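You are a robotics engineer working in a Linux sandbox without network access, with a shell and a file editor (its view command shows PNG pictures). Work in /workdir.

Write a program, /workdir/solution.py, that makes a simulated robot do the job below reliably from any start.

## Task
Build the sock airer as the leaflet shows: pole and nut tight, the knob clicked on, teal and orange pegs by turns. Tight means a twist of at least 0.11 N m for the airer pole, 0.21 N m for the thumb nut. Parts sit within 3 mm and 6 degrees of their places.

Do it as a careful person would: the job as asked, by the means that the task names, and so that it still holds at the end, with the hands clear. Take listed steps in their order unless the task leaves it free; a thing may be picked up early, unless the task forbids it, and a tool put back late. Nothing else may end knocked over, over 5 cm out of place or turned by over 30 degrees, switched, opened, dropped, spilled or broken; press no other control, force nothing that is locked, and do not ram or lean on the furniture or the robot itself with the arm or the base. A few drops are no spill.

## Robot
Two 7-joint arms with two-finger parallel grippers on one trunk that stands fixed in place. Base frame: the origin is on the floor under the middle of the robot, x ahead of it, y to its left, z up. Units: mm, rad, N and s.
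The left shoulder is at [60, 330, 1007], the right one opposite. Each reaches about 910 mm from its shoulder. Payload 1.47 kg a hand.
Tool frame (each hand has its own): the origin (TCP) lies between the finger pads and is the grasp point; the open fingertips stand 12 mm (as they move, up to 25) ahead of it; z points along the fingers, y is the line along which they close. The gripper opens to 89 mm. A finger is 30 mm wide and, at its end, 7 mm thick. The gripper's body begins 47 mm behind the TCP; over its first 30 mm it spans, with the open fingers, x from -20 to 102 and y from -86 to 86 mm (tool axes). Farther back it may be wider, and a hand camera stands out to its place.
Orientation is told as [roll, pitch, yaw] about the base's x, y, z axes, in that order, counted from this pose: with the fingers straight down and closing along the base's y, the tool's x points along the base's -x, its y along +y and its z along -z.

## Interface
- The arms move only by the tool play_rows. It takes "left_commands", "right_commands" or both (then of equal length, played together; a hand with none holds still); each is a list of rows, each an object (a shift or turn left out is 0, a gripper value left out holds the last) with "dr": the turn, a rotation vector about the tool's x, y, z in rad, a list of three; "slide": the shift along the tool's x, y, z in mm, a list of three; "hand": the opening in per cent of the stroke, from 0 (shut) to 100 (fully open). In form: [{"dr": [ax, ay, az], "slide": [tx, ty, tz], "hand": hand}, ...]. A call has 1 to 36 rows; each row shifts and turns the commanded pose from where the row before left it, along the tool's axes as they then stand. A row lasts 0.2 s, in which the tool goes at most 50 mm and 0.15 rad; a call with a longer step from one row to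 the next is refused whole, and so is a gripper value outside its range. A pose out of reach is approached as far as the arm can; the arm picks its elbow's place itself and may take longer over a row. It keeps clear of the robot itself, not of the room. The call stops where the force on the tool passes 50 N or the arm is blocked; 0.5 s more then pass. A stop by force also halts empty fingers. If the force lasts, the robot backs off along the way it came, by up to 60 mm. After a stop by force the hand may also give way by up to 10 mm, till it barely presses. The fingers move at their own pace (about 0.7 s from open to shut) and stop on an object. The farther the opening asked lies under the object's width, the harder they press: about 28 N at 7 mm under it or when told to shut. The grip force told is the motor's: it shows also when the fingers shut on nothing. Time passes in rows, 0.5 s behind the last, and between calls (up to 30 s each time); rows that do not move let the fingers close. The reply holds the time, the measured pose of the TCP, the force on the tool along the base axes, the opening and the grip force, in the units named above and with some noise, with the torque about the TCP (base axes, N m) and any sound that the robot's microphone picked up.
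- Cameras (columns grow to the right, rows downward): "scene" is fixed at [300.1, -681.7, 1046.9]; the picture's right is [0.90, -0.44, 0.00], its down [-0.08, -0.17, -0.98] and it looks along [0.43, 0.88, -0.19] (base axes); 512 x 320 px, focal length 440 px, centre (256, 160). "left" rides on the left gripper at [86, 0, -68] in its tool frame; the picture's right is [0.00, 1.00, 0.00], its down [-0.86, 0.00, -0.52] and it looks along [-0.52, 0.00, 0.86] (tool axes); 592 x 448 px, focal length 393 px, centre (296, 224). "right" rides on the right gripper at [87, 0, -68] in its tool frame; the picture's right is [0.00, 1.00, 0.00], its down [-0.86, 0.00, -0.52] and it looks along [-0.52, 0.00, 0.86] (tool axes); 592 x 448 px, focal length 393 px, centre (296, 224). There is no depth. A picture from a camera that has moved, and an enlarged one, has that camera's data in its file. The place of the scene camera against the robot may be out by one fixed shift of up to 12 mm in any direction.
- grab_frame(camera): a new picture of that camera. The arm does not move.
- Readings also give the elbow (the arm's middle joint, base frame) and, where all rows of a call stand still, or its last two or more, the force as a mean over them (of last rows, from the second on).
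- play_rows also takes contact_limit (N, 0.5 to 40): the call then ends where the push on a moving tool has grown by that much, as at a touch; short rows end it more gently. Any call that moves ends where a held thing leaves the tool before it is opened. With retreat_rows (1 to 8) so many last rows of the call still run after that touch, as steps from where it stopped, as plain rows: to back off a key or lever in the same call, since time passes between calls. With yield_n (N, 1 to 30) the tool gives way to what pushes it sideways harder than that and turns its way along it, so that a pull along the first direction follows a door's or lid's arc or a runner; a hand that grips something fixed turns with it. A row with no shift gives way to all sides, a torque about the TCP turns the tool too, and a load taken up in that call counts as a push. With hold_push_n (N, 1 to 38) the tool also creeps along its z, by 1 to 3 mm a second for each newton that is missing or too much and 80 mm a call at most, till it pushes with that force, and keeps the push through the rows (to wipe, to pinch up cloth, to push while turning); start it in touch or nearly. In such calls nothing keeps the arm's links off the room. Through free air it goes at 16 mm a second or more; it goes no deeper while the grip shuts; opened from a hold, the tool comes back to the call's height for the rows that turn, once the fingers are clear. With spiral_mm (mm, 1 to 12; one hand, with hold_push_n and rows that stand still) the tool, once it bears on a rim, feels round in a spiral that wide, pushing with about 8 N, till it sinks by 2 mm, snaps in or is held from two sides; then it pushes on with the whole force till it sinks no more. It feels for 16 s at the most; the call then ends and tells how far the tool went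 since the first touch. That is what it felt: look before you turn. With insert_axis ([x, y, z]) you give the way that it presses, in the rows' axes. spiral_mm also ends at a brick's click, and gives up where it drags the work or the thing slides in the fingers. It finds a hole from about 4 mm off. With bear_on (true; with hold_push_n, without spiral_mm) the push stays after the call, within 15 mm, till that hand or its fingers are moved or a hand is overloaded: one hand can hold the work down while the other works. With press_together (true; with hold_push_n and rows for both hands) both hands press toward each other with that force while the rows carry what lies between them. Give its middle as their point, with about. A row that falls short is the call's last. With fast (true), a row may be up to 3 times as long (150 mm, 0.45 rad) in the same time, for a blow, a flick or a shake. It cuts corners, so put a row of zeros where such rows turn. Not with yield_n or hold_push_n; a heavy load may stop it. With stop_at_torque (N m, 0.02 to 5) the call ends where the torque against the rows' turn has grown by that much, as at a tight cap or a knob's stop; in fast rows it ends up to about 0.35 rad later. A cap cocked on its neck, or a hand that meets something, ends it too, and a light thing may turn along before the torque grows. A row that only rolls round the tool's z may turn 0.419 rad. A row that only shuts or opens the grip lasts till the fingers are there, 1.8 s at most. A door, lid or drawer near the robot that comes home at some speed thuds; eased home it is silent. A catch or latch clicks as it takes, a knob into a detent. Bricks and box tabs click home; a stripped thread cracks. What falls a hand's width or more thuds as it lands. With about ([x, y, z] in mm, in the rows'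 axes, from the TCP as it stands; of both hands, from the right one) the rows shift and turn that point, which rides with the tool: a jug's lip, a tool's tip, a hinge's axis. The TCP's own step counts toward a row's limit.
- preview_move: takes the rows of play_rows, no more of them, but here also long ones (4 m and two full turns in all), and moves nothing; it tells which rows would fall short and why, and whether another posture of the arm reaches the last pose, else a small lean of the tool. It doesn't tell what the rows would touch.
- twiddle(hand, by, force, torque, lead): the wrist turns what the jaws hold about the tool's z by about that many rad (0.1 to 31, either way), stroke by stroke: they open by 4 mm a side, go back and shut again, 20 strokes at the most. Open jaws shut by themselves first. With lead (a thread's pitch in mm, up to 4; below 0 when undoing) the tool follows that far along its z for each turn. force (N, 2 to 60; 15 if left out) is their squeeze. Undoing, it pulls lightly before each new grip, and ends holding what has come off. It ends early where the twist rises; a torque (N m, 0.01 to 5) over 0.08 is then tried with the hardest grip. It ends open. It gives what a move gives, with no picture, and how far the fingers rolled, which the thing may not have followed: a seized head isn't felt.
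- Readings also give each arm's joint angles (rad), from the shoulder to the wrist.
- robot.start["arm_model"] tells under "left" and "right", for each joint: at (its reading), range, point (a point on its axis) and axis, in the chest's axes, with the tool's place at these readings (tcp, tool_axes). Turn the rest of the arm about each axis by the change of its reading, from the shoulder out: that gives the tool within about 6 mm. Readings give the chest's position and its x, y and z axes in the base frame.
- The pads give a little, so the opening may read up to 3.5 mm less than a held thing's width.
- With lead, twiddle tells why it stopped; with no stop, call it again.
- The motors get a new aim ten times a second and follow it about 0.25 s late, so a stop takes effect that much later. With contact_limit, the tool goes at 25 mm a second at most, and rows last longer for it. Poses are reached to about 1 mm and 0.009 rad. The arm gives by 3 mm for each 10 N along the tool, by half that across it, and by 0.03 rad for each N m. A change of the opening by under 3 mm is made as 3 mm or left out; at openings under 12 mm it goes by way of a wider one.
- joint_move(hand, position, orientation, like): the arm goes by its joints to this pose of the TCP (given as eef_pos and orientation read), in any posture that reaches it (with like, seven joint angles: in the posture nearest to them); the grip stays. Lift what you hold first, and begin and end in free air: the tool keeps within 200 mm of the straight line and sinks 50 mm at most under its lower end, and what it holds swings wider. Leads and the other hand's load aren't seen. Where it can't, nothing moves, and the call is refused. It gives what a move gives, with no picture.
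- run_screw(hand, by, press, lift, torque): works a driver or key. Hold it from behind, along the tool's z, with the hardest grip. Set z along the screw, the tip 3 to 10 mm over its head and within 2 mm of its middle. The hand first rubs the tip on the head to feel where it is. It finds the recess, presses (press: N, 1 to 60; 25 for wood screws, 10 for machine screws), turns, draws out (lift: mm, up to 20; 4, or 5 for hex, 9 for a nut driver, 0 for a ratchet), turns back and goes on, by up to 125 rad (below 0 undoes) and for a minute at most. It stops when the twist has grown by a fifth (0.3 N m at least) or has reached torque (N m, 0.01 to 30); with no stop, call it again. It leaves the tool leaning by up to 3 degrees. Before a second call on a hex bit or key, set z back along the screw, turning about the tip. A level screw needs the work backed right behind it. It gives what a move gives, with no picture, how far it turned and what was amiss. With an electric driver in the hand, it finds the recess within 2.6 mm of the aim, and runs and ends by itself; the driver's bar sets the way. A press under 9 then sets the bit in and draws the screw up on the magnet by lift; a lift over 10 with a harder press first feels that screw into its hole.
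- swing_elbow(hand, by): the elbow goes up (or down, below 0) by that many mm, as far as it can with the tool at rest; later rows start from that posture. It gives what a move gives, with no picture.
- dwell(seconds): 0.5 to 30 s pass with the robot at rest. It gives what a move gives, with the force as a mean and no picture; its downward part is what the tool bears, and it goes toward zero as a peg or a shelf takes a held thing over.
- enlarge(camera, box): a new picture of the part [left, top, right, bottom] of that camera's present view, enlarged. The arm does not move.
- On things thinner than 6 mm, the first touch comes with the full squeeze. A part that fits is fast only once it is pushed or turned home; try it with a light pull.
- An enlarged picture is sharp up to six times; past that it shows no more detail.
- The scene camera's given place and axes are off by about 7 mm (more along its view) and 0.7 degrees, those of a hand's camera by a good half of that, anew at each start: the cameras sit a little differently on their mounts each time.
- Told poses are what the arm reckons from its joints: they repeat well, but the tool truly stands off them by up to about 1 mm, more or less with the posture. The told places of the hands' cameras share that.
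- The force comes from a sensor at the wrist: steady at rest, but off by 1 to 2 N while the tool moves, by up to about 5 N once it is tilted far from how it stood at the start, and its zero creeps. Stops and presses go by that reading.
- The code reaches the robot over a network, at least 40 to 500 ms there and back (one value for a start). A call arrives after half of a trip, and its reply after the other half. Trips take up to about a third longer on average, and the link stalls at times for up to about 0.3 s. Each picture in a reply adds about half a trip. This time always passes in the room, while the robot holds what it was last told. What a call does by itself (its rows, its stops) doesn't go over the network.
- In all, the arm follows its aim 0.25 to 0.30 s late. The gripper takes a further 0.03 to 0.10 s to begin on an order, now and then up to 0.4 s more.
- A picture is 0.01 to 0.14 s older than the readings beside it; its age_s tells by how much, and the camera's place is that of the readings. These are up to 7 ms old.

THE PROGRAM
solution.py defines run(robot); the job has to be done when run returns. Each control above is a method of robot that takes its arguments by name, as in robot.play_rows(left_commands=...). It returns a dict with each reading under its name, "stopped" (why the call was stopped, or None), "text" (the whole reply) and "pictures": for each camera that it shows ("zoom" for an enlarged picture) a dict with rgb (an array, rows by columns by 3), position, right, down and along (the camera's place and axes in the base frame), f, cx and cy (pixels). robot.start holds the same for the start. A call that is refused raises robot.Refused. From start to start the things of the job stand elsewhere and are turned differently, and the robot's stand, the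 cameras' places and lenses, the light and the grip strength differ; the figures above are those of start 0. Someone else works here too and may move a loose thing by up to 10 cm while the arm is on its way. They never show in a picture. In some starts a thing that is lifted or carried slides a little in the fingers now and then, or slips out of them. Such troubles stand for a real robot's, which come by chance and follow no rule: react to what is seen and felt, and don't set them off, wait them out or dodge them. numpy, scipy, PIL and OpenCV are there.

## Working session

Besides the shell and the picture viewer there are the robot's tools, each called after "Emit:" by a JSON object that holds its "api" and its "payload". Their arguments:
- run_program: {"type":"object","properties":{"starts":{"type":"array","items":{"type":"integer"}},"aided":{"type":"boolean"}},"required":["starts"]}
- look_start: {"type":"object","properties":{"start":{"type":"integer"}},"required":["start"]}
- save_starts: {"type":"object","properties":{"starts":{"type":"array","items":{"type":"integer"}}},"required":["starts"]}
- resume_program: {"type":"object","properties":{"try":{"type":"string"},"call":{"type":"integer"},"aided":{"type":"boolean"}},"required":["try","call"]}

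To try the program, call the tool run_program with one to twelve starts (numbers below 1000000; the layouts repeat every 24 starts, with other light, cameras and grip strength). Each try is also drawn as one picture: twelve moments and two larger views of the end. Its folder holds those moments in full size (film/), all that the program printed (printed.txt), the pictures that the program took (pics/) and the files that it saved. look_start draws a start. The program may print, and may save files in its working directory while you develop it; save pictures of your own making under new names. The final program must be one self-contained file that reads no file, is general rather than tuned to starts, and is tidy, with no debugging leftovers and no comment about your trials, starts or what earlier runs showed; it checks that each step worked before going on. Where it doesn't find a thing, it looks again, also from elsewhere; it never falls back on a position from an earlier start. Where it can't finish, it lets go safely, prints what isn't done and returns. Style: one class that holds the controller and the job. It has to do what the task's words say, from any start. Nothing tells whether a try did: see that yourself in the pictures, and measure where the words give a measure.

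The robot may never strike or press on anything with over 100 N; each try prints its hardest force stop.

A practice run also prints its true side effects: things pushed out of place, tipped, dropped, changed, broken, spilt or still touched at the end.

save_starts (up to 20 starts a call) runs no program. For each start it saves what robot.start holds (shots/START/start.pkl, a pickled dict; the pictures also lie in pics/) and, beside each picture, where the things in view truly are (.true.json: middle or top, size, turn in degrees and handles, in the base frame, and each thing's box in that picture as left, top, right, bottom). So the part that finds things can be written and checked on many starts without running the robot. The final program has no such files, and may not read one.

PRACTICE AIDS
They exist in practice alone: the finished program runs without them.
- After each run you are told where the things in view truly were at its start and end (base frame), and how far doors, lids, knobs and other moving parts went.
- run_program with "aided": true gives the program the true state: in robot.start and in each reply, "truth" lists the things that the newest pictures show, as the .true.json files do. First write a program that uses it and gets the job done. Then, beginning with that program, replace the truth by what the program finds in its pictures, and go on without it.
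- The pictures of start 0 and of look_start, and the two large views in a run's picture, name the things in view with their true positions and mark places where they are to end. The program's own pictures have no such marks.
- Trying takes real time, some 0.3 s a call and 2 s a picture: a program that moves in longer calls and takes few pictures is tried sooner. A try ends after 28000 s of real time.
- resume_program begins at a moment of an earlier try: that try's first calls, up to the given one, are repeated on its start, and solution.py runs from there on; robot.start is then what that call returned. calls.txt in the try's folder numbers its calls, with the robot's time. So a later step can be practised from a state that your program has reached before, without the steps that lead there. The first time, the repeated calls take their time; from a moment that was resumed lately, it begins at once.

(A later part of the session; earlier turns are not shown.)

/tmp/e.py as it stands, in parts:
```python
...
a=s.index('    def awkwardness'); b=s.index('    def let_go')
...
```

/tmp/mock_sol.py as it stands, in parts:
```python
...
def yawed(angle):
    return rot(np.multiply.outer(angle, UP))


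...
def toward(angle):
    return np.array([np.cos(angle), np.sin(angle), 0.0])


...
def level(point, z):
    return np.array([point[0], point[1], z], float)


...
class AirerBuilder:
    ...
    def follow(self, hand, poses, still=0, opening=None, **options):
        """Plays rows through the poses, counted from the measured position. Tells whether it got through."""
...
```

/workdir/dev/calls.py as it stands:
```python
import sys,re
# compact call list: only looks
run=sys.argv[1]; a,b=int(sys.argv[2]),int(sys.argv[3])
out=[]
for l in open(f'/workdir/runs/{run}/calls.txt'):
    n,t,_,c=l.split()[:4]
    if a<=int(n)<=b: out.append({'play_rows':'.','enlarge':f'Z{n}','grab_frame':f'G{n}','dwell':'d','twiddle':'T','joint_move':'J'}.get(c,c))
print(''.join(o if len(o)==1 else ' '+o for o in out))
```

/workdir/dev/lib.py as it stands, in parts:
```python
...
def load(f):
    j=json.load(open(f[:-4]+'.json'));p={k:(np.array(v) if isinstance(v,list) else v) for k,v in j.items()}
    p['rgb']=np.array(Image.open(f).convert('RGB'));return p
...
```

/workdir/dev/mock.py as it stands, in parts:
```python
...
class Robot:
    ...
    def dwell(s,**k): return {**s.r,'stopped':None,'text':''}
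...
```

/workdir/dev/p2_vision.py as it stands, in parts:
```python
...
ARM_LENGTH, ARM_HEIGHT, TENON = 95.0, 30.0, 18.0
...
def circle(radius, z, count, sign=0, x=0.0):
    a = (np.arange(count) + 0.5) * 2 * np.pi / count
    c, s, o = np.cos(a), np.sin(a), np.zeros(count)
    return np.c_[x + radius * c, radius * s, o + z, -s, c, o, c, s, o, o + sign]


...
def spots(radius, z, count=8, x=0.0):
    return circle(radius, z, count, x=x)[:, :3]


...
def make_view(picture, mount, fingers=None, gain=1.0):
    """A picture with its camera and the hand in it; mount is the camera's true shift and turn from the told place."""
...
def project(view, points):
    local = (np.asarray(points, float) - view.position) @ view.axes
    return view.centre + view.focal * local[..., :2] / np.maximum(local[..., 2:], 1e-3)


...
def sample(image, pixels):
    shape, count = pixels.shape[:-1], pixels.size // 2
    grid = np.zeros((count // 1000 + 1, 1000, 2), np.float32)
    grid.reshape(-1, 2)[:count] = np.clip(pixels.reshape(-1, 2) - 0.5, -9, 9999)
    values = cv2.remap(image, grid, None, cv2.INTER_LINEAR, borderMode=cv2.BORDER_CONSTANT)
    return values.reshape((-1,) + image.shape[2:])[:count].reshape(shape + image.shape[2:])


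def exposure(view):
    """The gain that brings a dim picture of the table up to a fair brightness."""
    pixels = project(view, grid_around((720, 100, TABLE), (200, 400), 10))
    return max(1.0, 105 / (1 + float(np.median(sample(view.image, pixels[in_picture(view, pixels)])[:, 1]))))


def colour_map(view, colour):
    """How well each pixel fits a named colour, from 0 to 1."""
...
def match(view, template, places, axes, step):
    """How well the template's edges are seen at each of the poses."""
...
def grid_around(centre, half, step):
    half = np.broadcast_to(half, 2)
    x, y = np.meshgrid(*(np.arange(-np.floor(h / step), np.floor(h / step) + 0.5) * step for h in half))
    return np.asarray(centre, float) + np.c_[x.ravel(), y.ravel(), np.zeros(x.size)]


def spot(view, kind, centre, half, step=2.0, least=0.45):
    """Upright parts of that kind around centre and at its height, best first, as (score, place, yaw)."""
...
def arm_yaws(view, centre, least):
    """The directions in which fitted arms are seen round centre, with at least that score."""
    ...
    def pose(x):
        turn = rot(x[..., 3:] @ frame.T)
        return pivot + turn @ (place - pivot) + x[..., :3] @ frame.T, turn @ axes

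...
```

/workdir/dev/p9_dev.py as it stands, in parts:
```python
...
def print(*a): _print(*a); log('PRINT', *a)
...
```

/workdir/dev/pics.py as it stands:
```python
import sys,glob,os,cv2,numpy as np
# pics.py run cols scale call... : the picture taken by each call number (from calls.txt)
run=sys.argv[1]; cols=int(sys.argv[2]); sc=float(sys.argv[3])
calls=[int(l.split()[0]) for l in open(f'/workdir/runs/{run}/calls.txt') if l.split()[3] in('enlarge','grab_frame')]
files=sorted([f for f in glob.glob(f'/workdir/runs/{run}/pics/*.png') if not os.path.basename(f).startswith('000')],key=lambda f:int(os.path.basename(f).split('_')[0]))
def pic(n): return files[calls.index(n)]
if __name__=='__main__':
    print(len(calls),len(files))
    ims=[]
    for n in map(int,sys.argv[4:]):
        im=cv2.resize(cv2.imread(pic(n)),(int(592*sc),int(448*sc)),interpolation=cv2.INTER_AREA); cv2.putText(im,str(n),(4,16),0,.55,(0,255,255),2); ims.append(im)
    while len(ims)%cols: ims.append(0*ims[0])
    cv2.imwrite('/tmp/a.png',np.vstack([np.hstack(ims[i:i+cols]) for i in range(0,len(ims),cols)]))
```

Emit:
{"api": "resume_program", "payload": {"try": "048_start321", "call": 150}}

```text
start 321: the program ran to its end; ended at 383 s after 1 calls; force stops 0; side effects: none; picture: runs/049_start321/film.png
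truly, at the start (base frame, mm): airer foot middle [715.0, 234.0, 756.0], turned -76.0 degrees; bearing bush middle [828.0, 17.0, 753.0], turned -81.0 degrees; airer hub middle [594.0, 45.0, 752.0], turned -95.0 degrees; airer arm middle [575.0, 432.0, 762.0], turned -91.0 degrees; dolly peg middle [634.0, -130.0, 781.0], turned -61.0 degrees; airer arm middle [617.0, 432.0, 762.0], turned -91.0 degrees; dolly peg middle [653.0, -165.0, 781.0], turned -61.0 degrees; airer arm middle [659.0, 431.0, 762.0], turned -91.0 degrees; dolly peg middle [672.0, -200.0, 781.0], turned -61.0 degrees; airer arm middle [701.0, 430.0, 762.0], turned -91.0 degrees; dolly peg middle [669.0, -111.0, 781.0], turned -61.0 degrees; airer arm middle [743.0, 430.0, 762.0], turned -91.0 degrees; dolly peg middle [688.0, -146.0, 781.0], turned -61.0 degrees; airer arm middle [785.0, 429.0, 762.0], turned -91.0 degrees; dolly peg middle [708.0, -181.0, 781.0], turned -61.0 degrees; clamp disc middle [818.0, 81.0, 753.0], turned -81.0 degrees
truly, at the end (base frame, mm): airer foot middle [659.0, 199.0, 756.0], turned -81.0 degrees; bearing bush middle [828.0, 17.0, 753.0], turned -81.0 degrees; airer hub middle [598.0, 36.0, 752.0], turned -95.0 degrees; airer arm middle [575.0, 432.0, 762.0], turned -91.0 degrees; dolly peg middle [634.0, -130.0, 781.0], turned -61.0 degrees; airer arm middle [617.0, 432.0, 762.0], turned -91.0 degrees; dolly peg middle [653.0, -165.0, 781.0], turned -61.0 degrees; airer arm middle [659.0, 431.0, 762.0], turned -91.0 degrees; dolly peg middle [672.0, -200.0, 781.0], turned -61.0 degrees; airer arm middle [701.0, 430.0, 762.0], turned -91.0 degrees; dolly peg middle [669.0, -111.0, 781.0], turned -61.0 degrees; airer arm middle [743.0, 430.0, 762.0],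 turned -91.0 degrees; dolly peg middle [688.0, -146.0, 781.0], turned -61.0 degrees; airer arm middle [785.0, 429.0, 762.0], turned -91.0 degrees; dolly peg middle [708.0, -181.0, 781.0], turned -61.0 degrees; clamp disc middle [818.0, 81.0, 753.0], turned -81.0 degrees
/workdir/runs/048_start321/ck_349.4_659.7_-500.1.pkl 807.7552
Traceback (most recent call last):
  File "solution.py", line 2075, in run
    if s['time_s'] > 0: exec(globals().get('BEFORE', ''), {**globals(), "d": DEV})
                        ~~~~^^^^^^^^^^^^^^^^^^^^^^^^^^^^^^^^^^^^^^^^^^^^^^^^^^^^^^
  File "<string>", line 4, in <module>
KeyError: 'time_s'

real 1 cpu 1
```

```bash
cd /workdir && cat > dev/opts.py <<'EOF'
STOP=0;RETRY=True;AFTER=''
DROPS={}
CK='/workdir/runs/048_start321/ck_349*.pkl'
BEFORE='''
d.held=None; d.pending=False
for i,c in enumerate(["right","scene","scene","scene","scene","scene"]):
    r=d.robot.grab_frame(camera=c); print(c, [l for l in r["text"].split(chr(10)) if "heard" in l])
    Image.fromarray(np.uint8(r["pictures"][c]["rgb"])).save(f"w{i}.png")
'''
EOF
```

```text
(no output)
```

Emit:
{"api": "resume_program", "payload": {"try": "048_start321", "call": 149}}

```text
start 321: the program ran to its end; ended at 384 s after 6 calls; force stops 0; side effects: none; picture: runs/050_start321/film.png
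truly, at the start (base frame, mm): airer foot middle [715.0, 234.0, 756.0], turned -76.0 degrees; bearing bush middle [828.0, 17.0, 753.0], turned -81.0 degrees; airer hub middle [594.0, 45.0, 752.0], turned -95.0 degrees; airer arm middle [575.0, 432.0, 762.0], turned -91.0 degrees; dolly peg middle [634.0, -130.0, 781.0], turned -61.0 degrees; airer arm middle [617.0, 432.0, 762.0], turned -91.0 degrees; dolly peg middle [653.0, -165.0, 781.0], turned -61.0 degrees; airer arm middle [659.0, 431.0, 762.0], turned -91.0 degrees; dolly peg middle [672.0, -200.0, 781.0], turned -61.0 degrees; airer arm middle [701.0, 430.0, 762.0], turned -91.0 degrees; dolly peg middle [669.0, -111.0, 781.0], turned -61.0 degrees; airer arm middle [743.0, 430.0, 762.0], turned -91.0 degrees; dolly peg middle [688.0, -146.0, 781.0], turned -61.0 degrees; airer arm middle [785.0, 429.0, 762.0], turned -91.0 degrees; dolly peg middle [708.0, -181.0, 781.0], turned -61.0 degrees; clamp disc middle [818.0, 81.0, 753.0], turned -81.0 degrees
truly, at the end (base frame, mm): airer foot middle [659.0, 199.0, 756.0], turned -81.0 degrees; bearing bush middle [828.0, 17.0, 753.0], turned -81.0 degrees; airer hub middle [598.0, 36.0, 752.0], turned -95.0 degrees; airer arm middle [575.0, 432.0, 762.0], turned -91.0 degrees; dolly peg middle [634.0, -130.0, 781.0], turned -61.0 degrees; airer arm middle [617.0, 432.0, 762.0], turned -91.0 degrees; dolly peg middle [653.0, -165.0, 781.0], turned -61.0 degrees; airer arm middle [659.0, 431.0, 762.0], turned -91.0 degrees; dolly peg middle [672.0, -200.0, 781.0], turned -61.0 degrees; airer arm middle [701.0, 430.0, 762.0], turned -91.0 degrees; dolly peg middle [669.0, -111.0, 781.0], turned -61.0 degrees; airer arm middle [743.0, 430.0, 762.0],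 turned -91.0 degrees; dolly peg middle [688.0, -146.0, 781.0], turned -61.0 degrees; airer arm middle [785.0, 429.0, 762.0], turned -91.0 degrees; dolly peg middle [708.0, -181.0, 781.0], turned -61.0 degrees; clamp disc middle [818.0, 81.0, 753.0], turned -81.0 degrees
/workdir/runs/048_start321/ck_349.4_659.7_-500.1.pkl 807.5152
right []
scene []
scene []
scene []
scene []
scene []
real 4 cpu 1
```

```bash
cd /workdir/runs/050_start321 && python3 -c "
import cv2,numpy as np
ims=[cv2.resize(cv2.imread(f'w{i}.png'),(512,320)) if i else cv2.resize(cv2.imread('w0.png'),(512,388))[34:354] for i in range(6)]
cv2.imwrite('/tmp/a.png',np.vstack([np.hstack(ims[:3]),np.hstack(ims[3:])]))"
```

```text
(no output)
```

View /tmp/a.png

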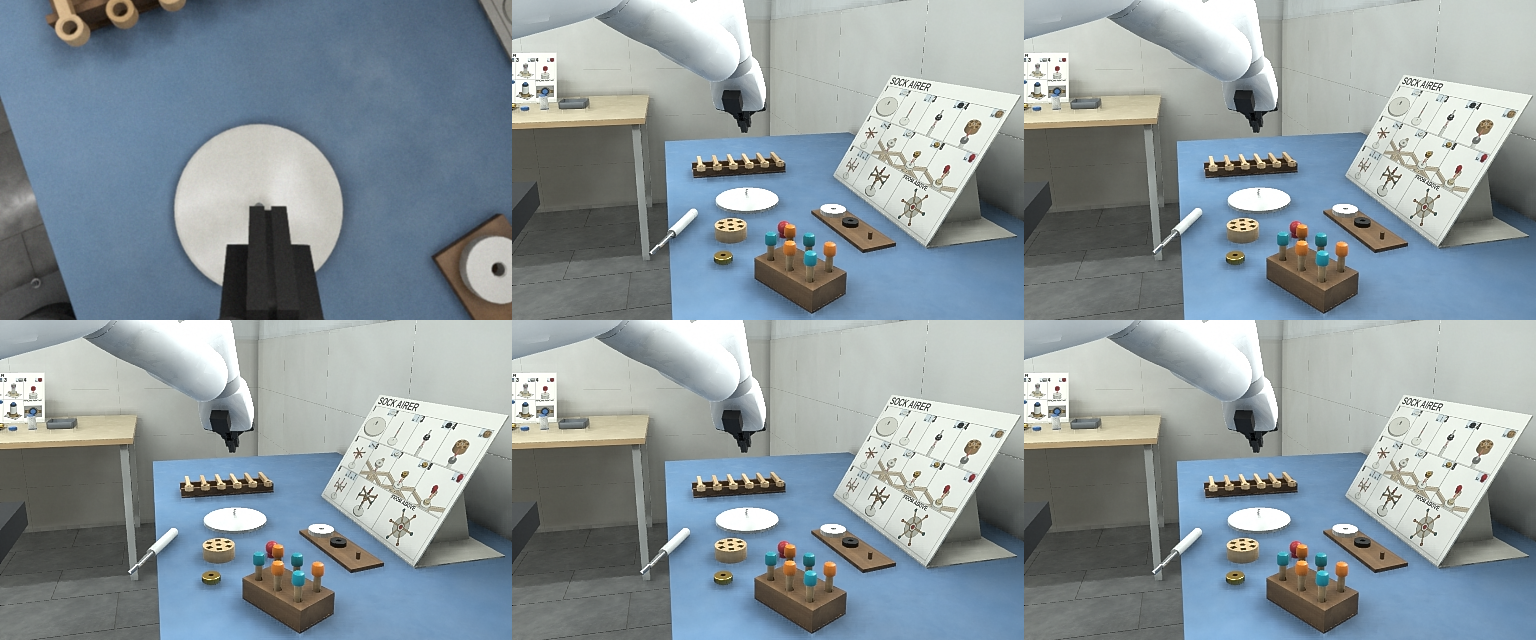

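```bash
cd /workdir && cat > dev/opts.py <<'EOF'
STOP=0;RETRY=True;AFTER=''
DROPS={}
CK='/workdir/runs/048_start321/ck_349*.pkl'
BEFORE='''
d.held=None; d.pending=False
r=d.robot.dwell(seconds=.5); d.readings.update(r)
d.aim["right"]=d.pose("right")[1]
def snap(i):
    r=d.robot.enlarge(camera="scene",box=[130,90,310,250])
    Image.fromarray(np.uint8(r["pictures"]["zoom"]["rgb"])).save(f"w{i}.png")
snap(0)
for i in range(1,7):
    p=d.pose("right")[0]
    d.follow("right",[(p+np.array([41,96.7,0])/6,d.aim["right"])]); snap(i)
'''
EOF
```

```text
(no output)
```

Emit:
{"api": "resume_program", "payload": {"try": "048_start321", "call": 148}}

```text
start 321: the program ran to its end; ended at 391 s after 14 calls; force stops 0; side effects: none; picture: runs/051_start321/film.png
truly, at the start (base frame, mm): airer foot middle [715.0, 234.0, 756.0], turned -76.0 degrees; bearing bush middle [828.0, 17.0, 753.0], turned -81.0 degrees; airer hub middle [594.0, 45.0, 752.0], turned -95.0 degrees; airer arm middle [575.0, 432.0, 762.0], turned -91.0 degrees; dolly peg middle [634.0, -130.0, 781.0], turned -61.0 degrees; airer arm middle [617.0, 432.0, 762.0], turned -91.0 degrees; dolly peg middle [653.0, -165.0, 781.0], turned -61.0 degrees; airer arm middle [659.0, 431.0, 762.0], turned -91.0 degrees; dolly peg middle [672.0, -200.0, 781.0], turned -61.0 degrees; airer arm middle [701.0, 430.0, 762.0], turned -91.0 degrees; dolly peg middle [669.0, -111.0, 781.0], turned -61.0 degrees; airer arm middle [743.0, 430.0, 762.0], turned -91.0 degrees; dolly peg middle [688.0, -146.0, 781.0], turned -61.0 degrees; airer arm middle [785.0, 429.0, 762.0], turned -91.0 degrees; dolly peg middle [708.0, -181.0, 781.0], turned -61.0 degrees; clamp disc middle [818.0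, 81.0, 753.0], turned -81.0 degrees
truly, at the end (base frame, mm): airer foot middle [659.0, 199.0, 756.0], turned -81.0 degrees; bearing bush middle [828.0, 17.0, 753.0], turned -81.0 degrees; airer hub middle [593.0, 45.0, 752.0], turned -95.0 degrees; airer arm middle [575.0, 432.0, 762.0], turned -91.0 degrees; dolly peg middle [634.0, -130.0, 781.0], turned -61.0 degrees; airer arm middle [617.0, 432.0, 762.0], turned -91.0 degrees; dolly peg middle [653.0, -165.0, 781.0], turned -61.0 degrees; airer arm middle [659.0, 431.0, 762.0], turned -91.0 degrees; dolly peg middle [672.0, -200.0, 781.0], turned -61.0 degrees; airer arm middle [701.0, 430.0, 762.0], turned -91.0 degrees; dolly peg middle [669.0, -111.0, 781.0], turned -61.0 degrees; airer arm middle [743.0, 430.0, 762.0], turned -91.0 degrees; dolly peg middle [688.0, -146.0, 781.0], turned -61.0 degrees; airer arm middle [785.0, 429.0, 762.0], turned -91.0 degrees; dolly peg middle [708.0, -181.0, 781.0], turned -61.0 degrees; clamp disc middle [818.0, 81.0, 753.0], turned -81.0 degrees
/workdir/runs/048_start321/ck_349.4_659.7_-500.1.pkl 722.4351999999999
real 10 cpu 1
```

```bash
cd /workdir/runs/051_start321 && cut -c1-250 log.txt; python3 -c "
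import cv2,numpy as np
ims=[cv2.resize(cv2.imread(f'w{i}.png'),(360,320)) for i in range(7)]; ims.append(0*ims[0])
cv2.imwrite('/tmp/a.png',np.vstack([np.hstack(ims[:4]),np.hstack(ims[4:])]))"
```

```text
PRINT /workdir/runs/048_start321/ck_349.4_659.7_-500.1.pkl 722.4351999999999
#136 t=382.5 r1.1 play_1 r p=[623.3, 112.8, 930.4] F=[0.1, -0.5, -1.1] T=[0.04, 0.01, 0.02] w=9.5/28 q=[0.1 0.7 0.7 1.6 -0.0 0.4 -0.7]   
#137 t=384.4 r1.3 play_1 r p=[630.4, 129.0, 930.7] F=[0.5, -0.2, -0.1] T=[0.02, 0.05, 0.04] w=0.0/22 q=[0.1 0.7 0.6 1.6 -0.0 0.4 -0.6]   stopped in row 1 (right hand): the held thing left the tool; the commanded pose is now the measured one
#138 t=385.9 r0.9 play_1 r p=[635.7, 141.7, 930.7] F=[0.2, -0.3, -0.3] T=[0.05, 0.0, 0.02] w=0.0/23 q=[0.2 0.7 0.6 1.5 -0.1 0.5 -0.6]   stopped in row 1 (right hand): the held thing left the tool; the commanded pose is now the measured one
#139 t=387.4 r0.9 play_1 r p=[641.8, 158.0, 930.3] F=[-0.1, -0.1, -0.4] T=[0.03, -0.03, -0.01] w=0.0/23 q=[0.2 0.8 0.6 1.4 -0.1 0.5 -0.6]   
#140 t=388.9 r0.7 play_1 r p=[648.6, 173.3, 930.5] F=[0.5, -0.2, 0.2] T=[0.0, 0.06, 0.04] w=0.0/23 q=[0.3 0.8 0.6 1.3 -0.1 0.5 -0.6]   
#141 t=390.3 r0.7 play_1 r p=[655.9, 189.5, 930.8] F=[0.2, -0.1, 0.1] T=[-0.02, -0.01, 0.0] w=0.0/22 q=[0.3 0.9 0.5 1.2 -0.1 0.6 -0.5]   
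PRINT real 10 cpu 1
```

View /tmp/a.png

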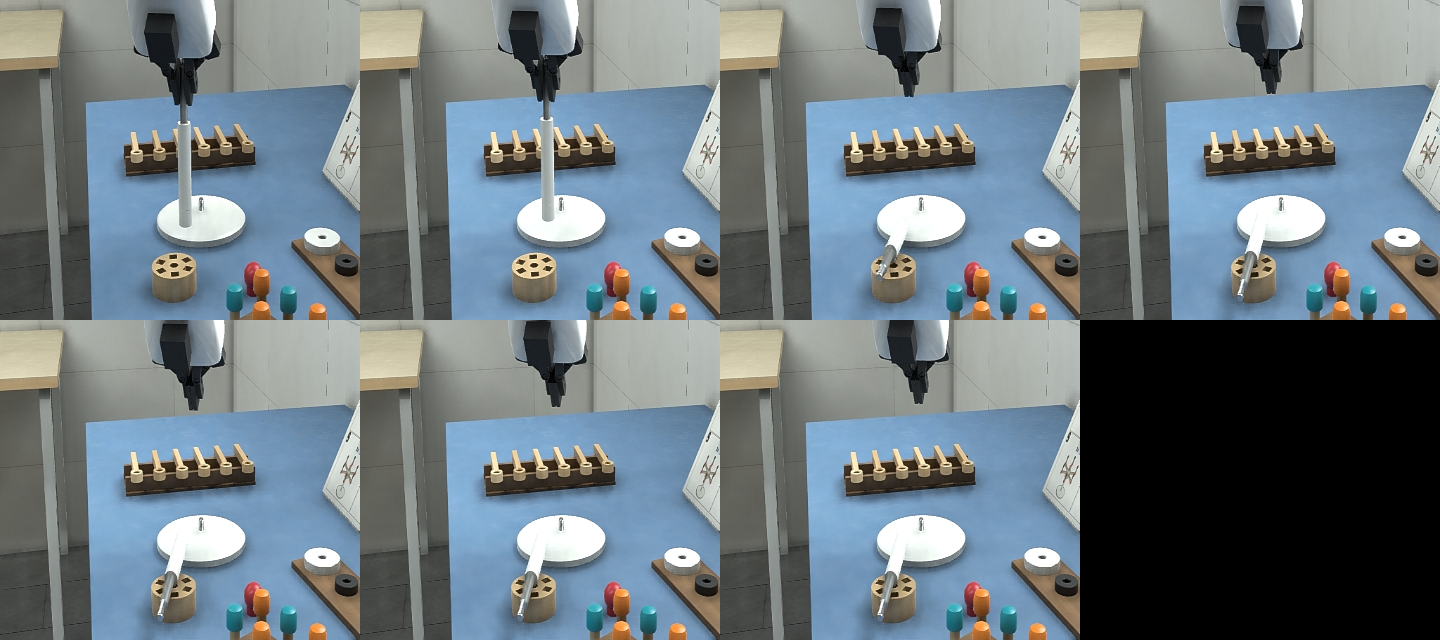

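```bash
cd /workdir && cat runs/048_start311/printed.txt | cut -c1-150 | head -30; grep -n "PRINT\|LOC\|SEARCH\|SNATCH\|LAY\|OVER\|INSPECT\|left the tool\|TAKE.*peg\|STOCK" runs/048_start311/log.txt | sed -n '/TAKE.*peg/,$p' | cut -c1-250 | head -64
```

```text
Setback while trying to fit the pegs: the orange peg slipped out of the fingers.
Setback while trying to fit the pegs: the teal peg slipped out of the fingers.
Setback while trying to fit the pegs: the fingers missed the orange peg.
Setback while trying to fit the pegs: no loose orange peg is to be seen.
Setback while trying to fit the pegs: the orange peg doesn't go home.
Setback while trying to fit the pegs: the airer's arm isn't where it was.
Setback while trying to fit the pegs: the airer's arm isn't where it was.
Setback while trying to fit the pegs: the airer's arm isn't where it was.
FAILED fit the pegs
real 2549 cpu 232
360:   TAKE right orange peg loose [ 682. -168.  744.] 0.55
380:   TAKE left teal peg loose [ 642. -172.  744.] 0.55
399:   TAKE left orange peg loose [ 640. -132.  744.] 0.55
407:#410 t=1137.9 r1.5 play_8 l p=[638.9, -127.5, 866.5] F=[0.4, -1.5, -1.4] T=[0.12, 0.01, 0.04] w=0.0/23 q=[0.3 0.8 0.4 1.5 -0.0 0.5 -0.6]   stopped in row 6 (left hand): the held thing left the tool; the commanded pose is now the measured one
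408:PRINT Setback while trying to fit the pegs: the orange peg slipped out of the fingers.
410:RECOVER
416:   INSPECT [660.12 200.3  740.  ] [('arm', 18), ('arm', 78), ('arm', 138), ('arm', -162), ('arm', -102), ('teal peg', -102), ('arm', -42)]
422:   STOCK [('orange peg', array([ 638., -132.,  810.])), ('orange peg', array([ 640., -132.,  810.]))] [('teal', 680, -128), ('oran', 678, -88), ('teal', 638, -90)] missing ['orange peg']
424:   STOCK [('orange peg', array([ 640., -132.,  810.])), ('orange peg', array([ 638., -132.,  810.])), ('orange peg', array([ 640., -132.,  810.]))] [('teal', 680, -128), ('oran', 678, -88), ('teal', 638, -90)] missing ['orange peg']
426:   STOCK [('orange peg', array([ 640., -132.,  810.])), ('orange peg', array([ 638., -132.,  810.])), ('orange peg', array([ 640., -132.,  810.])), ('orange peg', array([ 642., -134.,  810.]))] [('teal', 680, -128), ('oran', 678, -88), ('teal', 6
429:   STOCK [('orange peg', array([ 640., -132.,  810.])), ('orange peg', array([ 638., -132.,  810.])), ('orange peg', array([ 640., -132.,  810.])), ('orange peg', array([ 642., -134.,  810.]))] [('teal', 680, -128), ('oran', 678, -88), ('teal', 6
431:   STOCK [('orange peg', array([ 640., -132.,  810.])), ('orange peg', array([ 638., -132.,  810.])), ('orange peg', array([ 640., -132.,  810.])), ('orange peg', array([ 642., -134.,  810.]))] [('teal', 680, -128), ('oran', 678, -88), ('teal', 6
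432:   SEARCH orange peg [array([ 640., -132.,  810.]), array([ 638., -132.,  810.]), array([ 640., -132.,  810.]), array([ 642., -134.,  810.])]
448:   LOC #466 orange peg sup=0.96/410 at [ 639.  -131.6  743.9] tilt=0 low=743.9
455:   LOC #480 orange peg sup=0.29/375 at [ 629.  -158.2  743.3] tilt=51 low=739.8
463:   LOC #495 orange peg sup=0.42/203 at [679.3 -84.3 818.5] tilt=145 low=753.9
474:   LOC #513 orange peg sup=0.00/413 at [ 577.6 -356.4  815.7] tilt=174 low=741.7
482:   LOC #528 orange peg sup=0.00/508 at [ 635.7 -286.9  745.8] tilt=16 low=744.6
494:   LOC #547 orange peg sup=0.79/78 at [659.5 193.3 829.1] tilt=175 low=755.1
503:   LOC #563 orange peg sup=0.25/132 at [652.4 182.8 818.5] tilt=176 low=744.6
512:   LOC #579 orange peg sup=0.00/413 at [ 572.3 -336.8  812.8] tilt=171 low=738.9
513:   TAKE left orange peg stray [ 639.01 -131.57  743.95] 0.55
532:   TAKE left teal peg loose [ 680. -128.  744.] 0.55
550:   TAKE left orange peg loose [678. -88. 744.] 0.55
570:   TAKE left teal peg loose [638. -90. 744.] 0.55
578:#644 t=1770.8 r3.5 play_34 l p=[661.1, 20.5, 968.4] F=[0.5, -1.8, -1.8] T=[0.23, -0.05, 0.12] w=0.0/23 q=[0.4 0.4 0.1 1.8 -0.1 0.4 0.1]   heard: thud stopped in row 11 (left hand): the held thing left the tool; the commanded pose is now the measu
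579:PRINT Setback while trying to fit the pegs: the teal peg slipped out of the fingers.
581:RECOVER
587:   INSPECT [660.12 200.3  740.  ] [('arm', 18), ('teal peg', 18), ('arm', 77), ('orange peg', 78), ('arm', 138), ('arm', -162), ('arm', -103), ('teal peg', -102), ('arm', -42), ('orange peg', -42)]
593:   STOCK [('teal peg', array([702.,  54., 810.]))] [] missing ['teal peg', 'orange peg']
595:   STOCK [('teal peg', array([702.,  54., 810.]))] [] missing ['teal peg', 'orange peg']
597:   STOCK [('teal peg', array([702.,  54., 810.]))] [] missing ['teal peg', 'orange peg']
600:   STOCK [('teal peg', array([702.,  54., 810.]))] [] missing ['teal peg', 'orange peg']
602:   STOCK [('teal peg', array([702.,  54., 810.]))] [] missing ['teal peg', 'orange peg']
603:   SEARCH teal peg [array([702.,  54., 810.])]
616:   LOC #697 teal peg sup=0.78/521 at [679.8 -13.  744.9] tilt=87 low=739.3
617:   SEARCH orange peg []
639:   LOC #734 orange peg sup=0.87/435 at [679.8 -13.1 746. ] tilt=88 low=739.5
640:   SNATCH teal peg [679.78 -13.05 745.64]
647:   SNATCH -> True
648:   OVER? teal peg
665:   OVER -> True
678:   SNATCH orange peg [679.78 -13.11 746.67]
686:PRINT Setback while trying to fit the pegs: the fingers missed the orange peg.
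688:RECOVER
694:   INSPECT [660.12 200.3  740.  ] [('arm', 18), ('teal peg', 18), ('arm', 78), ('orange peg', 78), ('arm', 138), ('teal peg', 138), ('arm', -162), ('arm', -102), ('teal peg', -102), ('arm', -42), ('orange peg', -42)]
700:   STOCK [] [] missing ['orange peg']
702:   STOCK [] [] missing ['orange peg']
704:   STOCK [] [] missing ['orange peg']
707:   STOCK [] [] missing ['orange peg']
709:   STOCK [] [] missing ['orange peg']
710:   SEARCH orange peg []
728:   LOC #836 orange peg sup=-0.05/29 at [687.1 159.8 754.7] tilt=97 low=737.0
740:   LOC #855 orange peg sup=0.14/434 at [673.3 183.1 745.2] tilt=57 low=741.5
750:   LOC #872 orange peg sup=0.43/70 at [652.5 204.  747.1] tilt=7 low=746.5
761:   LOC #890 orange peg sup=-0.05/498 at [ 457.2 -422.2  687.9] tilt=4 low=687.5
772:   LOC #908 orange peg sup=0.31/93 at [635.4 231.7 896.1] tilt=145 low=831.5
773:PRINT Setback while trying to fit the pegs: no loose orange peg is to be seen.
775:RECOVER
781:   INSPECT [660.12 200.3  740.  ] [('arm', 18), ('teal peg', 18), ('arm', 78), ('orange peg', 78), ('arm', 138), ('teal peg', 138), ('arm', -162), ('arm', -102), ('teal peg', -102), ('arm', -42), ('orange peg', -42)]
787:   STOCK [] [] missing ['orange peg']
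789:   STOCK [] [] missing ['orange peg']
791:   STOCK [] [] missing ['orange peg']
794:   STOCK [] [] missing ['orange peg']
```

```bash
cd /workdir && sed -n 414,416p runs/048_start311/log.txt | cut -c1-150; grep -n -B1 INSPECT runs/048_start301/log.txt | cut -c1-260 | tail -12; python3 dev/calls.py 048_start311 410 420; cat dev/tpeg.py
```

```text
#415 t=1151.2 r3.3 play_25 l p=[539.2, 560.2, 1079.5] F=[0.2, -0.8, -0.3] T=[0.13, 0.02, 0.03] w=9.9/0 q=[-0.3 0.1 -0.1 1.6 0.0 1.3 -0.1]   
#416 t=1154.8 r2.2 play_15 l p=[607.2, 221.2, 1087.1] F=[0.6, -1.5, -0.7] T=[0.22, 0.03, 0.12] w=88.4/0 q=[-0.0 -0.1 0.2 2.0 0.1 0.7 -0.1]   
   INSPECT [660.12 200.3  740.  ] [('arm', 18), ('arm', 78), ('arm', 138), ('arm', -162), ('arm', -102), ('teal peg', -102), ('arm', -42)]
--
584-#629 t=1986.3 r2.2 play_16 l p=[635.1, 213.4, 1087.7] F=[-0.9, -0.1, -0.7] T=[-0.05, -0.17, 0.04] w=88.9/0 q=[-0.1 -0.0 0.3 1.9 0.0 0.7 -0.1]   
585:   INSPECT [660.96 189.62 740.  ] [('arm', 16), ('teal peg', 16), ('arm', 76), ('orange peg', 76), ('arm', 136), ('teal peg', 136), ('arm', -164), ('arm', -104), ('teal peg', -104), ('arm', -43), ('orange peg', -43)]
--
690-#791 t=2541.8 r1.9 play_16 l p=[603.3, 194.3, 1087.3] F=[-0.4, -0.1, -0.3] T=[-0.02, -0.06, 0.02] w=88.9/0 q=[0.0 -0.1 0.2 2.0 0.0 0.7 -0.0]   
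691:   INSPECT [660.96 189.62 740.  ] [('arm', 16), ('teal peg', 16), ('arm', 76), ('orange peg', 76), ('arm', 136), ('teal peg', 136), ('arm', -164), ('arm', -104), ('teal peg', -104), ('arm', -43), ('orange peg', -43)]
--
739-#861 t=2757.2 r2.3 play_17 l p=[639.8, 187.8, 1085.6] F=[-0.3, -0.2, -0.1] T=[-0.01, -0.04, 0.02] w=88.9/0 q=[0.1 0.0 0.1 1.9 -0.0 0.7 0.0]   
740:   INSPECT [660.96 189.62 740.  ] [('arm', 17), ('teal peg', 17), ('arm', 77), ('orange peg', 77), ('arm', 137), ('teal peg', 137), ('arm', -163), ('arm', -103), ('teal peg', -103), ('arm', -43), ('orange peg', -43)]
--
842-#1020 t=3307.7 r2.0 play_16 l p=[617.0, 216.9, 1086.1] F=[-0.6, 0.3, -0.2] T=[-0.09, -0.09, -0.03] w=88.9/0 q=[0.0 -0.1 0.2 2.0 0.1 0.7 -0.1]   
843:   INSPECT [660.96 189.62 740.  ] [('arm', 16), ('teal peg', 16), ('arm', 76), ('orange peg', 76), ('arm', 136), ('teal peg', 136), ('arm', -164), ('arm', -104), ('teal peg', -104), ('arm', -43), ('orange peg', -43)]
.d..... G417. G419.
import sys; sys.argv=sys.argv[:1]
exec(open('/workdir/dev/lib.py').read())
rows={}
for run in sorted(glob.glob('/workdir/runs/047*')+glob.glob('/workdir/runs/044*')):
    fs=sorted([f for f in glob.glob(run+'/pics/*_left.png') if not os.path.basename(f).startswith('000')],key=lambda f:int(os.path.basename(f).split('_')[0]))
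    fs=[f for f in fs if abs(json.load(open(f[:-4]+'.json'))['position'][2]-1190)<6]
    built='built' in open(run+'/printed.txt').read() and '047' in run
    got=[]
    for f in fs:
        p=load(f); v=make_view(p,np.zeros(6)); g=exposure(v); v=make_view(p,np.zeros(6),None,g)
        h=spot(v,'foot',level(v.position,740),60,least=.35)
        if not h: continue
        c=level(h[0][1],879); ys=arm_yaws(v,c,.3)
        if len(ys)==6: got.append((p,g,c,ys))
    for lab,(p,g,c,ys) in ([('empty',got[0])] if got else [])+([('peg',got[-1])] if built else []):
        for boost in (1,1.4,1.8):
            v=make_view({**p,'rgb':np.clip(p['rgb']*float(boost),0,255)},np.zeros(6),None,max(1,g/boost))
            for y in ys:
                arm=SimpleNamespace(place=c+20*toward(y),axes=yawed(y))
                head,bar=(project(v,spots(r,z,x=x)@arm.axes.T+arm.place) for r,z,x in ((4,47,ARM_LENGTH),(3,30,60)))
                H=sample(v.image,head).mean(0); B=sample(v.image,bar).mean(0); res=peg_in(v,arm)
                rows.setdefault((lab,boost,res),[]).append((H[0]/B[0],H[2]/H[0],H[2]/B[2]))
for k in sorted(rows,key=str):
    a=np.array(rows[k]); print(k,len(a),'R/Rbar',a[:,0].min().round(2),a[:,0].max().round(2),'B/R',np.percentile(a[:,1],[0,10,90,100]).round(2),'B/Bbar',np.percentile(a[:,2],[0,10,90,100]).round(2))
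```

```bash
cd /workdir && python3 dev/pics.py 048_start311 1 1 417 && cp /tmp/a.png /tmp/b.png; python3 dev/calls.py 048_start301 625 633; python3 dev/pics.py 048_start301 1 1 $(python3 dev/calls.py 048_start301 626 633 | grep -o "G[0-9]*" | head -1 | tr -d G); python3 -c "
import cv2,numpy as np
cv2.imwrite('/tmp/a.png',np.hstack([cv2.imread('/tmp/b.png'),cv2.imread('/tmp/a.png')]))"
```

```text
217 217
..... G630. G632.
263 263
```

View /tmp/a.png

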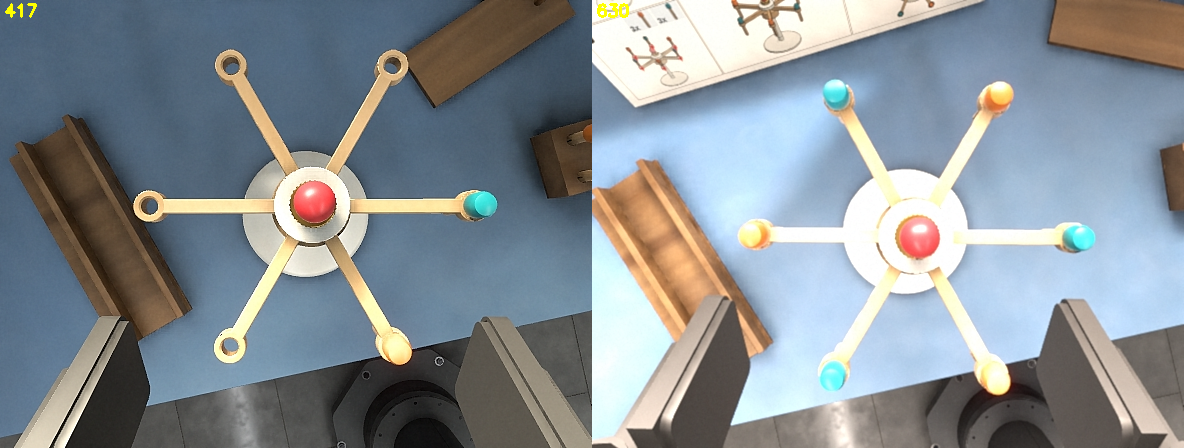

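```bash
cd /workdir && cat > dev/tpeg2.py <<'EOF'
import sys; sys.argv=sys.argv[:1]
exec(open('/workdir/dev/lib.py').read())
import pickle
if not os.path.exists('/tmp/insp.pkl'):
    data=[]
    for run in sorted(glob.glob('/workdir/runs/04[2478]*')):
        fs=sorted([f for f in glob.glob(run+'/pics/*_left.png') if not os.path.basename(f).startswith('000')],key=lambda f:int(os.path.basename(f).split('_')[0]))
        fs=[f for f in fs if abs(json.load(open(f[:-4]+'.json'))['position'][2]-1190)<6]
        pr=open(run+'/printed.txt').read()
        built=('built' in pr or ('FAILED' not in pr and 'Not done' not in pr)) or run.endswith('048_start301')
        got=[]
        for f in fs:
            p=load(f); v=make_view(p,np.zeros(6)); g=exposure(v); v=make_view(p,np.zeros(6),None,g)
            h=spot(v,'foot',level(v.position,740),60,least=.35)
            if not h: continue
            c=level(h[0][1],879); ys=arm_yaws(v,c,.3)
            if len(ys)==6: got.append((p,g,c,ys,f))
        data+=([('empty',got[0])] if got else [])+([('peg',got[-1])] if built and len(got)>1 else [])
    pickle.dump(data,open('/tmp/insp.pkl','wb'))
data=pickle.load(open('/tmp/insp.pkl','rb'))
rows={}
for lab,(p,g,c,ys,f) in data:
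    for boost in (1,1.5):
        v=make_view({**p,'rgb':np.clip(p['rgb']*float(boost),0,255)},np.zeros(6),None,max(1,g/boost))
        for y in ys:
            arm=SimpleNamespace(place=c+20*toward(y),axes=yawed(y))
            places=grid_around(arm.place,5,.5); axes=np.tile(arm.axes,(len(places),1,1))
            top=circle(6.5,29.3,32,x=95); low=circle(6.5,18.7,32,x=95)
            lens=np.vstack([top[top[:,0]<95-2.5],low[low[:,0]>95+2.5]])
            ring=circle(10.95,29.7,48,x=95); ring=ring[ring[:,0]>87]
            hole=match(v,np.vstack([lens,circle(7,30,24,x=95)]),places,axes,1.0).max()
            head=match(v,circle(9,42,48,x=95),places,axes,1.0).max()
            rows.setdefault((lab,boost),[]).append((hole,head,hole-head,f,round(np.degrees(y))))
for k in sorted(rows):
    a=np.array([r[:3] for r in rows[k]]); print(k,len(a),*[np.percentile(a[:,i],[0,2,50,98,100]).round(2) for i in range(3)])
    o=np.argsort(a[:,2])[::1 if k[0]=='empty' else -1][:3]; print('   ',[(rows[k][i][3][14:],rows[k][i][4],a[i].round(2)) for i in o])
EOF
python3 dev/tpeg2.py
```

```text
('empty', 1) 126 [0.45 0.59 0.79 0.88 0.9 ] [0.15 0.37 0.76 0.82 0.84] [-0.11 -0.04  0.03  0.36  0.58]
    [('044_start201/pics/510_left.png', 81, array([ 0.69,  0.8 , -0.11])), ('044_start201/pics/510_left.png', 141, array([ 0.76,  0.81, -0.05])), ('044_start226/pics/331_left.png', 140, array([ 0.72,  0.76, -0.04]))]
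('empty', 1.5) 126 [0.1  0.27 0.75 0.86 0.9 ] [0.04 0.11 0.71 0.8  0.82] [-0.12 -0.09  0.05  0.29  0.49]
    [('048_start301/pics/329_left.png', 198, array([ 0.21,  0.34, -0.12])), ('044_start201/pics/510_left.png', 81, array([ 0.69,  0.79, -0.1 ])), ('044_start253/pics/392_left.png', 132, array([ 0.44,  0.54, -0.1 ]))]
('peg', 1) 96 [0.22 0.3  0.44 0.53 0.54] [0.51 0.59 0.76 0.87 0.88] [-0.49 -0.47 -0.34 -0.19 -0.13]
    [('047_start303/pics/543_left.png', 314, array([ 0.45,  0.58, -0.13])), ('048_start301/pics/1090_left.png', 316, array([ 0.46,  0.65, -0.19])), ('048_start301/pics/1090_left.png', 76, array([ 0.32,  0.51, -0.19]))]
('peg', 1.5) 96 [0.18 0.28 0.42 0.52 0.54] [0.4  0.45 0.75 0.86 0.88] [-0.5  -0.48 -0.33 -0.11  0.03]
    [('048_start301/pics/1090_left.png', 316, array([0.47, 0.44, 0.03])), ('048_start301/pics/1090_left.png', 76, array([ 0.33,  0.4 , -0.07])), ('047_start303/pics/543_left.png', 314, array([ 0.46,  0.57, -0.12]))]
```

```bash
cd /workdir && cat > /tmp/t.py <<'EOF'
import sys; sys.argv=sys.argv[:1]
exec(open('/workdir/dev/lib.py').read())
import pickle
data=pickle.load(open('/tmp/insp.pkl','rb'))
rows={}
for lab,(p,g,c,ys,f) in data:
    for boost in (1,1.5):
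        v=make_view({**p,'rgb':np.clip(p['rgb']*float(boost),0,255)},np.zeros(6),None,max(1,g/boost))
        for y in ys:
            arm=SimpleNamespace(place=c+20*toward(y),axes=yawed(y))
            head,bar=(project(v,spots(r,z,x=x)@arm.axes.T+arm.place) for r,z,x in ((4,47,ARM_LENGTH),(3,30,60)))
            H=sample(v.image,head).mean(0); B=sample(v.image,bar).mean(0)
            teal=sample(colour_map(v,'teal'),head).mean(); o=sample(colour_map(v,'orange'),head).mean()
            rows.setdefault((lab if lab=='empty' else 'teal' if H[0]<H[2] else 'orange',boost),[]).append((teal,H[0]/B[0]+.15*o,H[2]/B[2],H[2]/H[0],f[14:],round(np.degrees(y))))
for k in sorted(rows):
    a=np.array([r[:4] for r in rows[k]]); print(k,len(a),*[np.percentile(a[:,i],[0,5,95,100]).round(2) for i in range(4)])
    if k[0]=='empty': print('    ',[(np.round(r[1:4],2).tolist(),*r[4:]) for r in rows[k] if r[1]>.9][:8])
EOF
python3 /tmp/t.py
```

```text
('empty', 1) 126 [0. 0. 0. 0.] [0.36 0.56 0.86 1.01] [0.38 0.58 1.03 1.09] [0.49 0.57 0.99 1.31]
     [([0.9800000190734863, 0.8299999833106995, 0.5600000023841858], '047_start305/pics/299_left.png', 264), ([0.9700000286102295, 0.8999999761581421, 0.8999999761581421], '048_start301/pics/329_left.png', 138), ([0.9599999785423279, 1.090000033378601, 0.8700000047683716], '048_start304/pics/335_left.png', 18), ([1.0099999904632568, 0.9800000190734863, 0.75], '048_start311/pics/309_left.png', 199)]
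('empty', 1.5) 126 [0. 0. 0. 0.] [0.39 0.62 0.98 1.04] [0.36 0.58 1.02 1.06] [0.57 0.64 1.08 1.4 ]
     [([0.9200000166893005, 0.9200000166893005, 1.0], '044_start213/pics/313_left.png', 16), ([0.8999999761581421, 0.7900000214576721, 0.8100000023841858], '044_start213/pics/313_left.png', 136), ([0.9200000166893005, 0.8199999928474426, 0.8899999856948853], '044_start226/pics/331_left.png', 20), ([0.9300000071525574, 0.8100000023841858, 0.8700000047683716], '044_start226/pics/331_left.png', 80), ([0.9800000190734863, 0.8399999737739563, 0.8700000047683716], '044_start226/pics/331_left.png', 140), ([1.0, 0.9200000166893005, 0.9200000166893005], '044_start226/pics/331_left.png', 260), ([0.8999999761581421, 0.800000011920929, 0.8899999856948853], '044_start226/pics/331_left.png', 320), ([0.9700000286102295, 0.8799999952316284, 0.9100000262260437], '044_start253/pics/392_left.png', 132)]
('orange', 1) 48 [0. 0. 0. 0.] [0.95 1.01 1.33 1.38] [0.38 0.42 0.75 0.86] [0.22 0.25 0.65 0.85]
('orange', 1.5) 48 [0. 0. 0. 0.] [0.96 1.   1.22 1.32] [0.38 0.42 0.86 0.99] [0.25 0.27 0.84 0.99]
('teal', 1) 48 [0.47 0.72 1.   1.  ] [0.22 0.24 0.49 0.63] [0.96 0.99 1.37 1.4 ] [1.55 1.93 3.23 3.96]
('teal', 1.5) 48 [0.14 0.46 1.   1.  ] [0.22 0.26 0.69 0.85] [0.89 0.99 1.35 1.4 ] [1.18 1.46 3.18 3.96]
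```

```bash
cd /workdir && cat > /tmp/t.py <<'EOF'
import sys; sys.argv=sys.argv[:1]
exec(open('/workdir/dev/lib.py').read())
import pickle
data=pickle.load(open('/tmp/insp.pkl','rb'))
rows={}
for lab,(p,g,c,ys,f) in data:
    for boost in (1,1.5):
        v=make_view({**p,'rgb':np.clip(p['rgb']*float(boost),0,255)},np.zeros(6),None,max(1,g/boost))
        for y in ys:
            arm=SimpleNamespace(place=c+20*toward(y),axes=yawed(y))
            head,bar=(project(v,spots(r,z,x=x)@arm.axes.T+arm.place) for r,z,x in ((4,47,ARM_LENGTH),(3,30,60)))
            H=sample(v.image,head).mean(0); B=sample(v.image,bar).mean(0)
            out=[]
            for z,r in ((24,3),(28,3),(32,3),(32,4.5),(36,4.5)):
                e=sample(v.image,project(v,grid_around((95,0,z),r,1.5)@arm.axes.T+arm.place))
                out.append(np.percentile(e[:,0],10)/B[0])
            rows.setdefault((lab if lab=='empty' else 'teal' if H[0]<H[2] else 'orange',boost),[]).append((*out,f[14:],round(np.degrees(y))))
for k in sorted(rows):
    a=np.array([r[:5] for r in rows[k]]); print(k,len(a),*[np.percentile(a[:,i],[0,5,95,100]).round(2) for i in range(5)])
EOF
python3 /tmp/t.py
```

```text
('empty', 1) 126 [0.11 0.22 0.6  0.8 ] [0.11 0.23 0.55 0.8 ] [0.12 0.24 0.56 0.8 ] [0.13 0.23 0.54 0.81] [0.1  0.25 0.56 0.81]
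('empty', 1.5) 126 [0.14 0.27 0.85 1.  ] [0.14 0.29 0.82 1.  ] [0.14 0.32 0.82 1.  ] [0.16 0.3  0.8  1.  ] [0.14 0.33 0.82 1.  ]
('orange', 1) 48 [0.51 0.59 1.01 1.05] [0.52 0.61 1.05 1.13] [0.54 0.64 1.13 1.15] [0.53 0.62 1.04 1.12] [0.55 0.65 1.11 1.14]
('orange', 1.5) 48 [0.62 0.64 1.   1.02] [0.64 0.69 1.   1.02] [0.66 0.74 1.02 1.06] [0.65 0.71 1.   1.02] [0.67 0.75 1.02 1.05]
('teal', 1) 48 [0.13 0.14 0.29 0.53] [0.12 0.14 0.29 0.5 ] [0.13 0.14 0.29 0.48] [0.13 0.15 0.28 0.46] [0.12 0.15 0.29 0.45]
('teal', 1.5) 48 [0.15 0.16 0.44 0.8 ] [0.14 0.16 0.44 0.75] [0.14 0.16 0.43 0.71] [0.14 0.16 0.42 0.69] [0.14 0.16 0.43 0.68]
```

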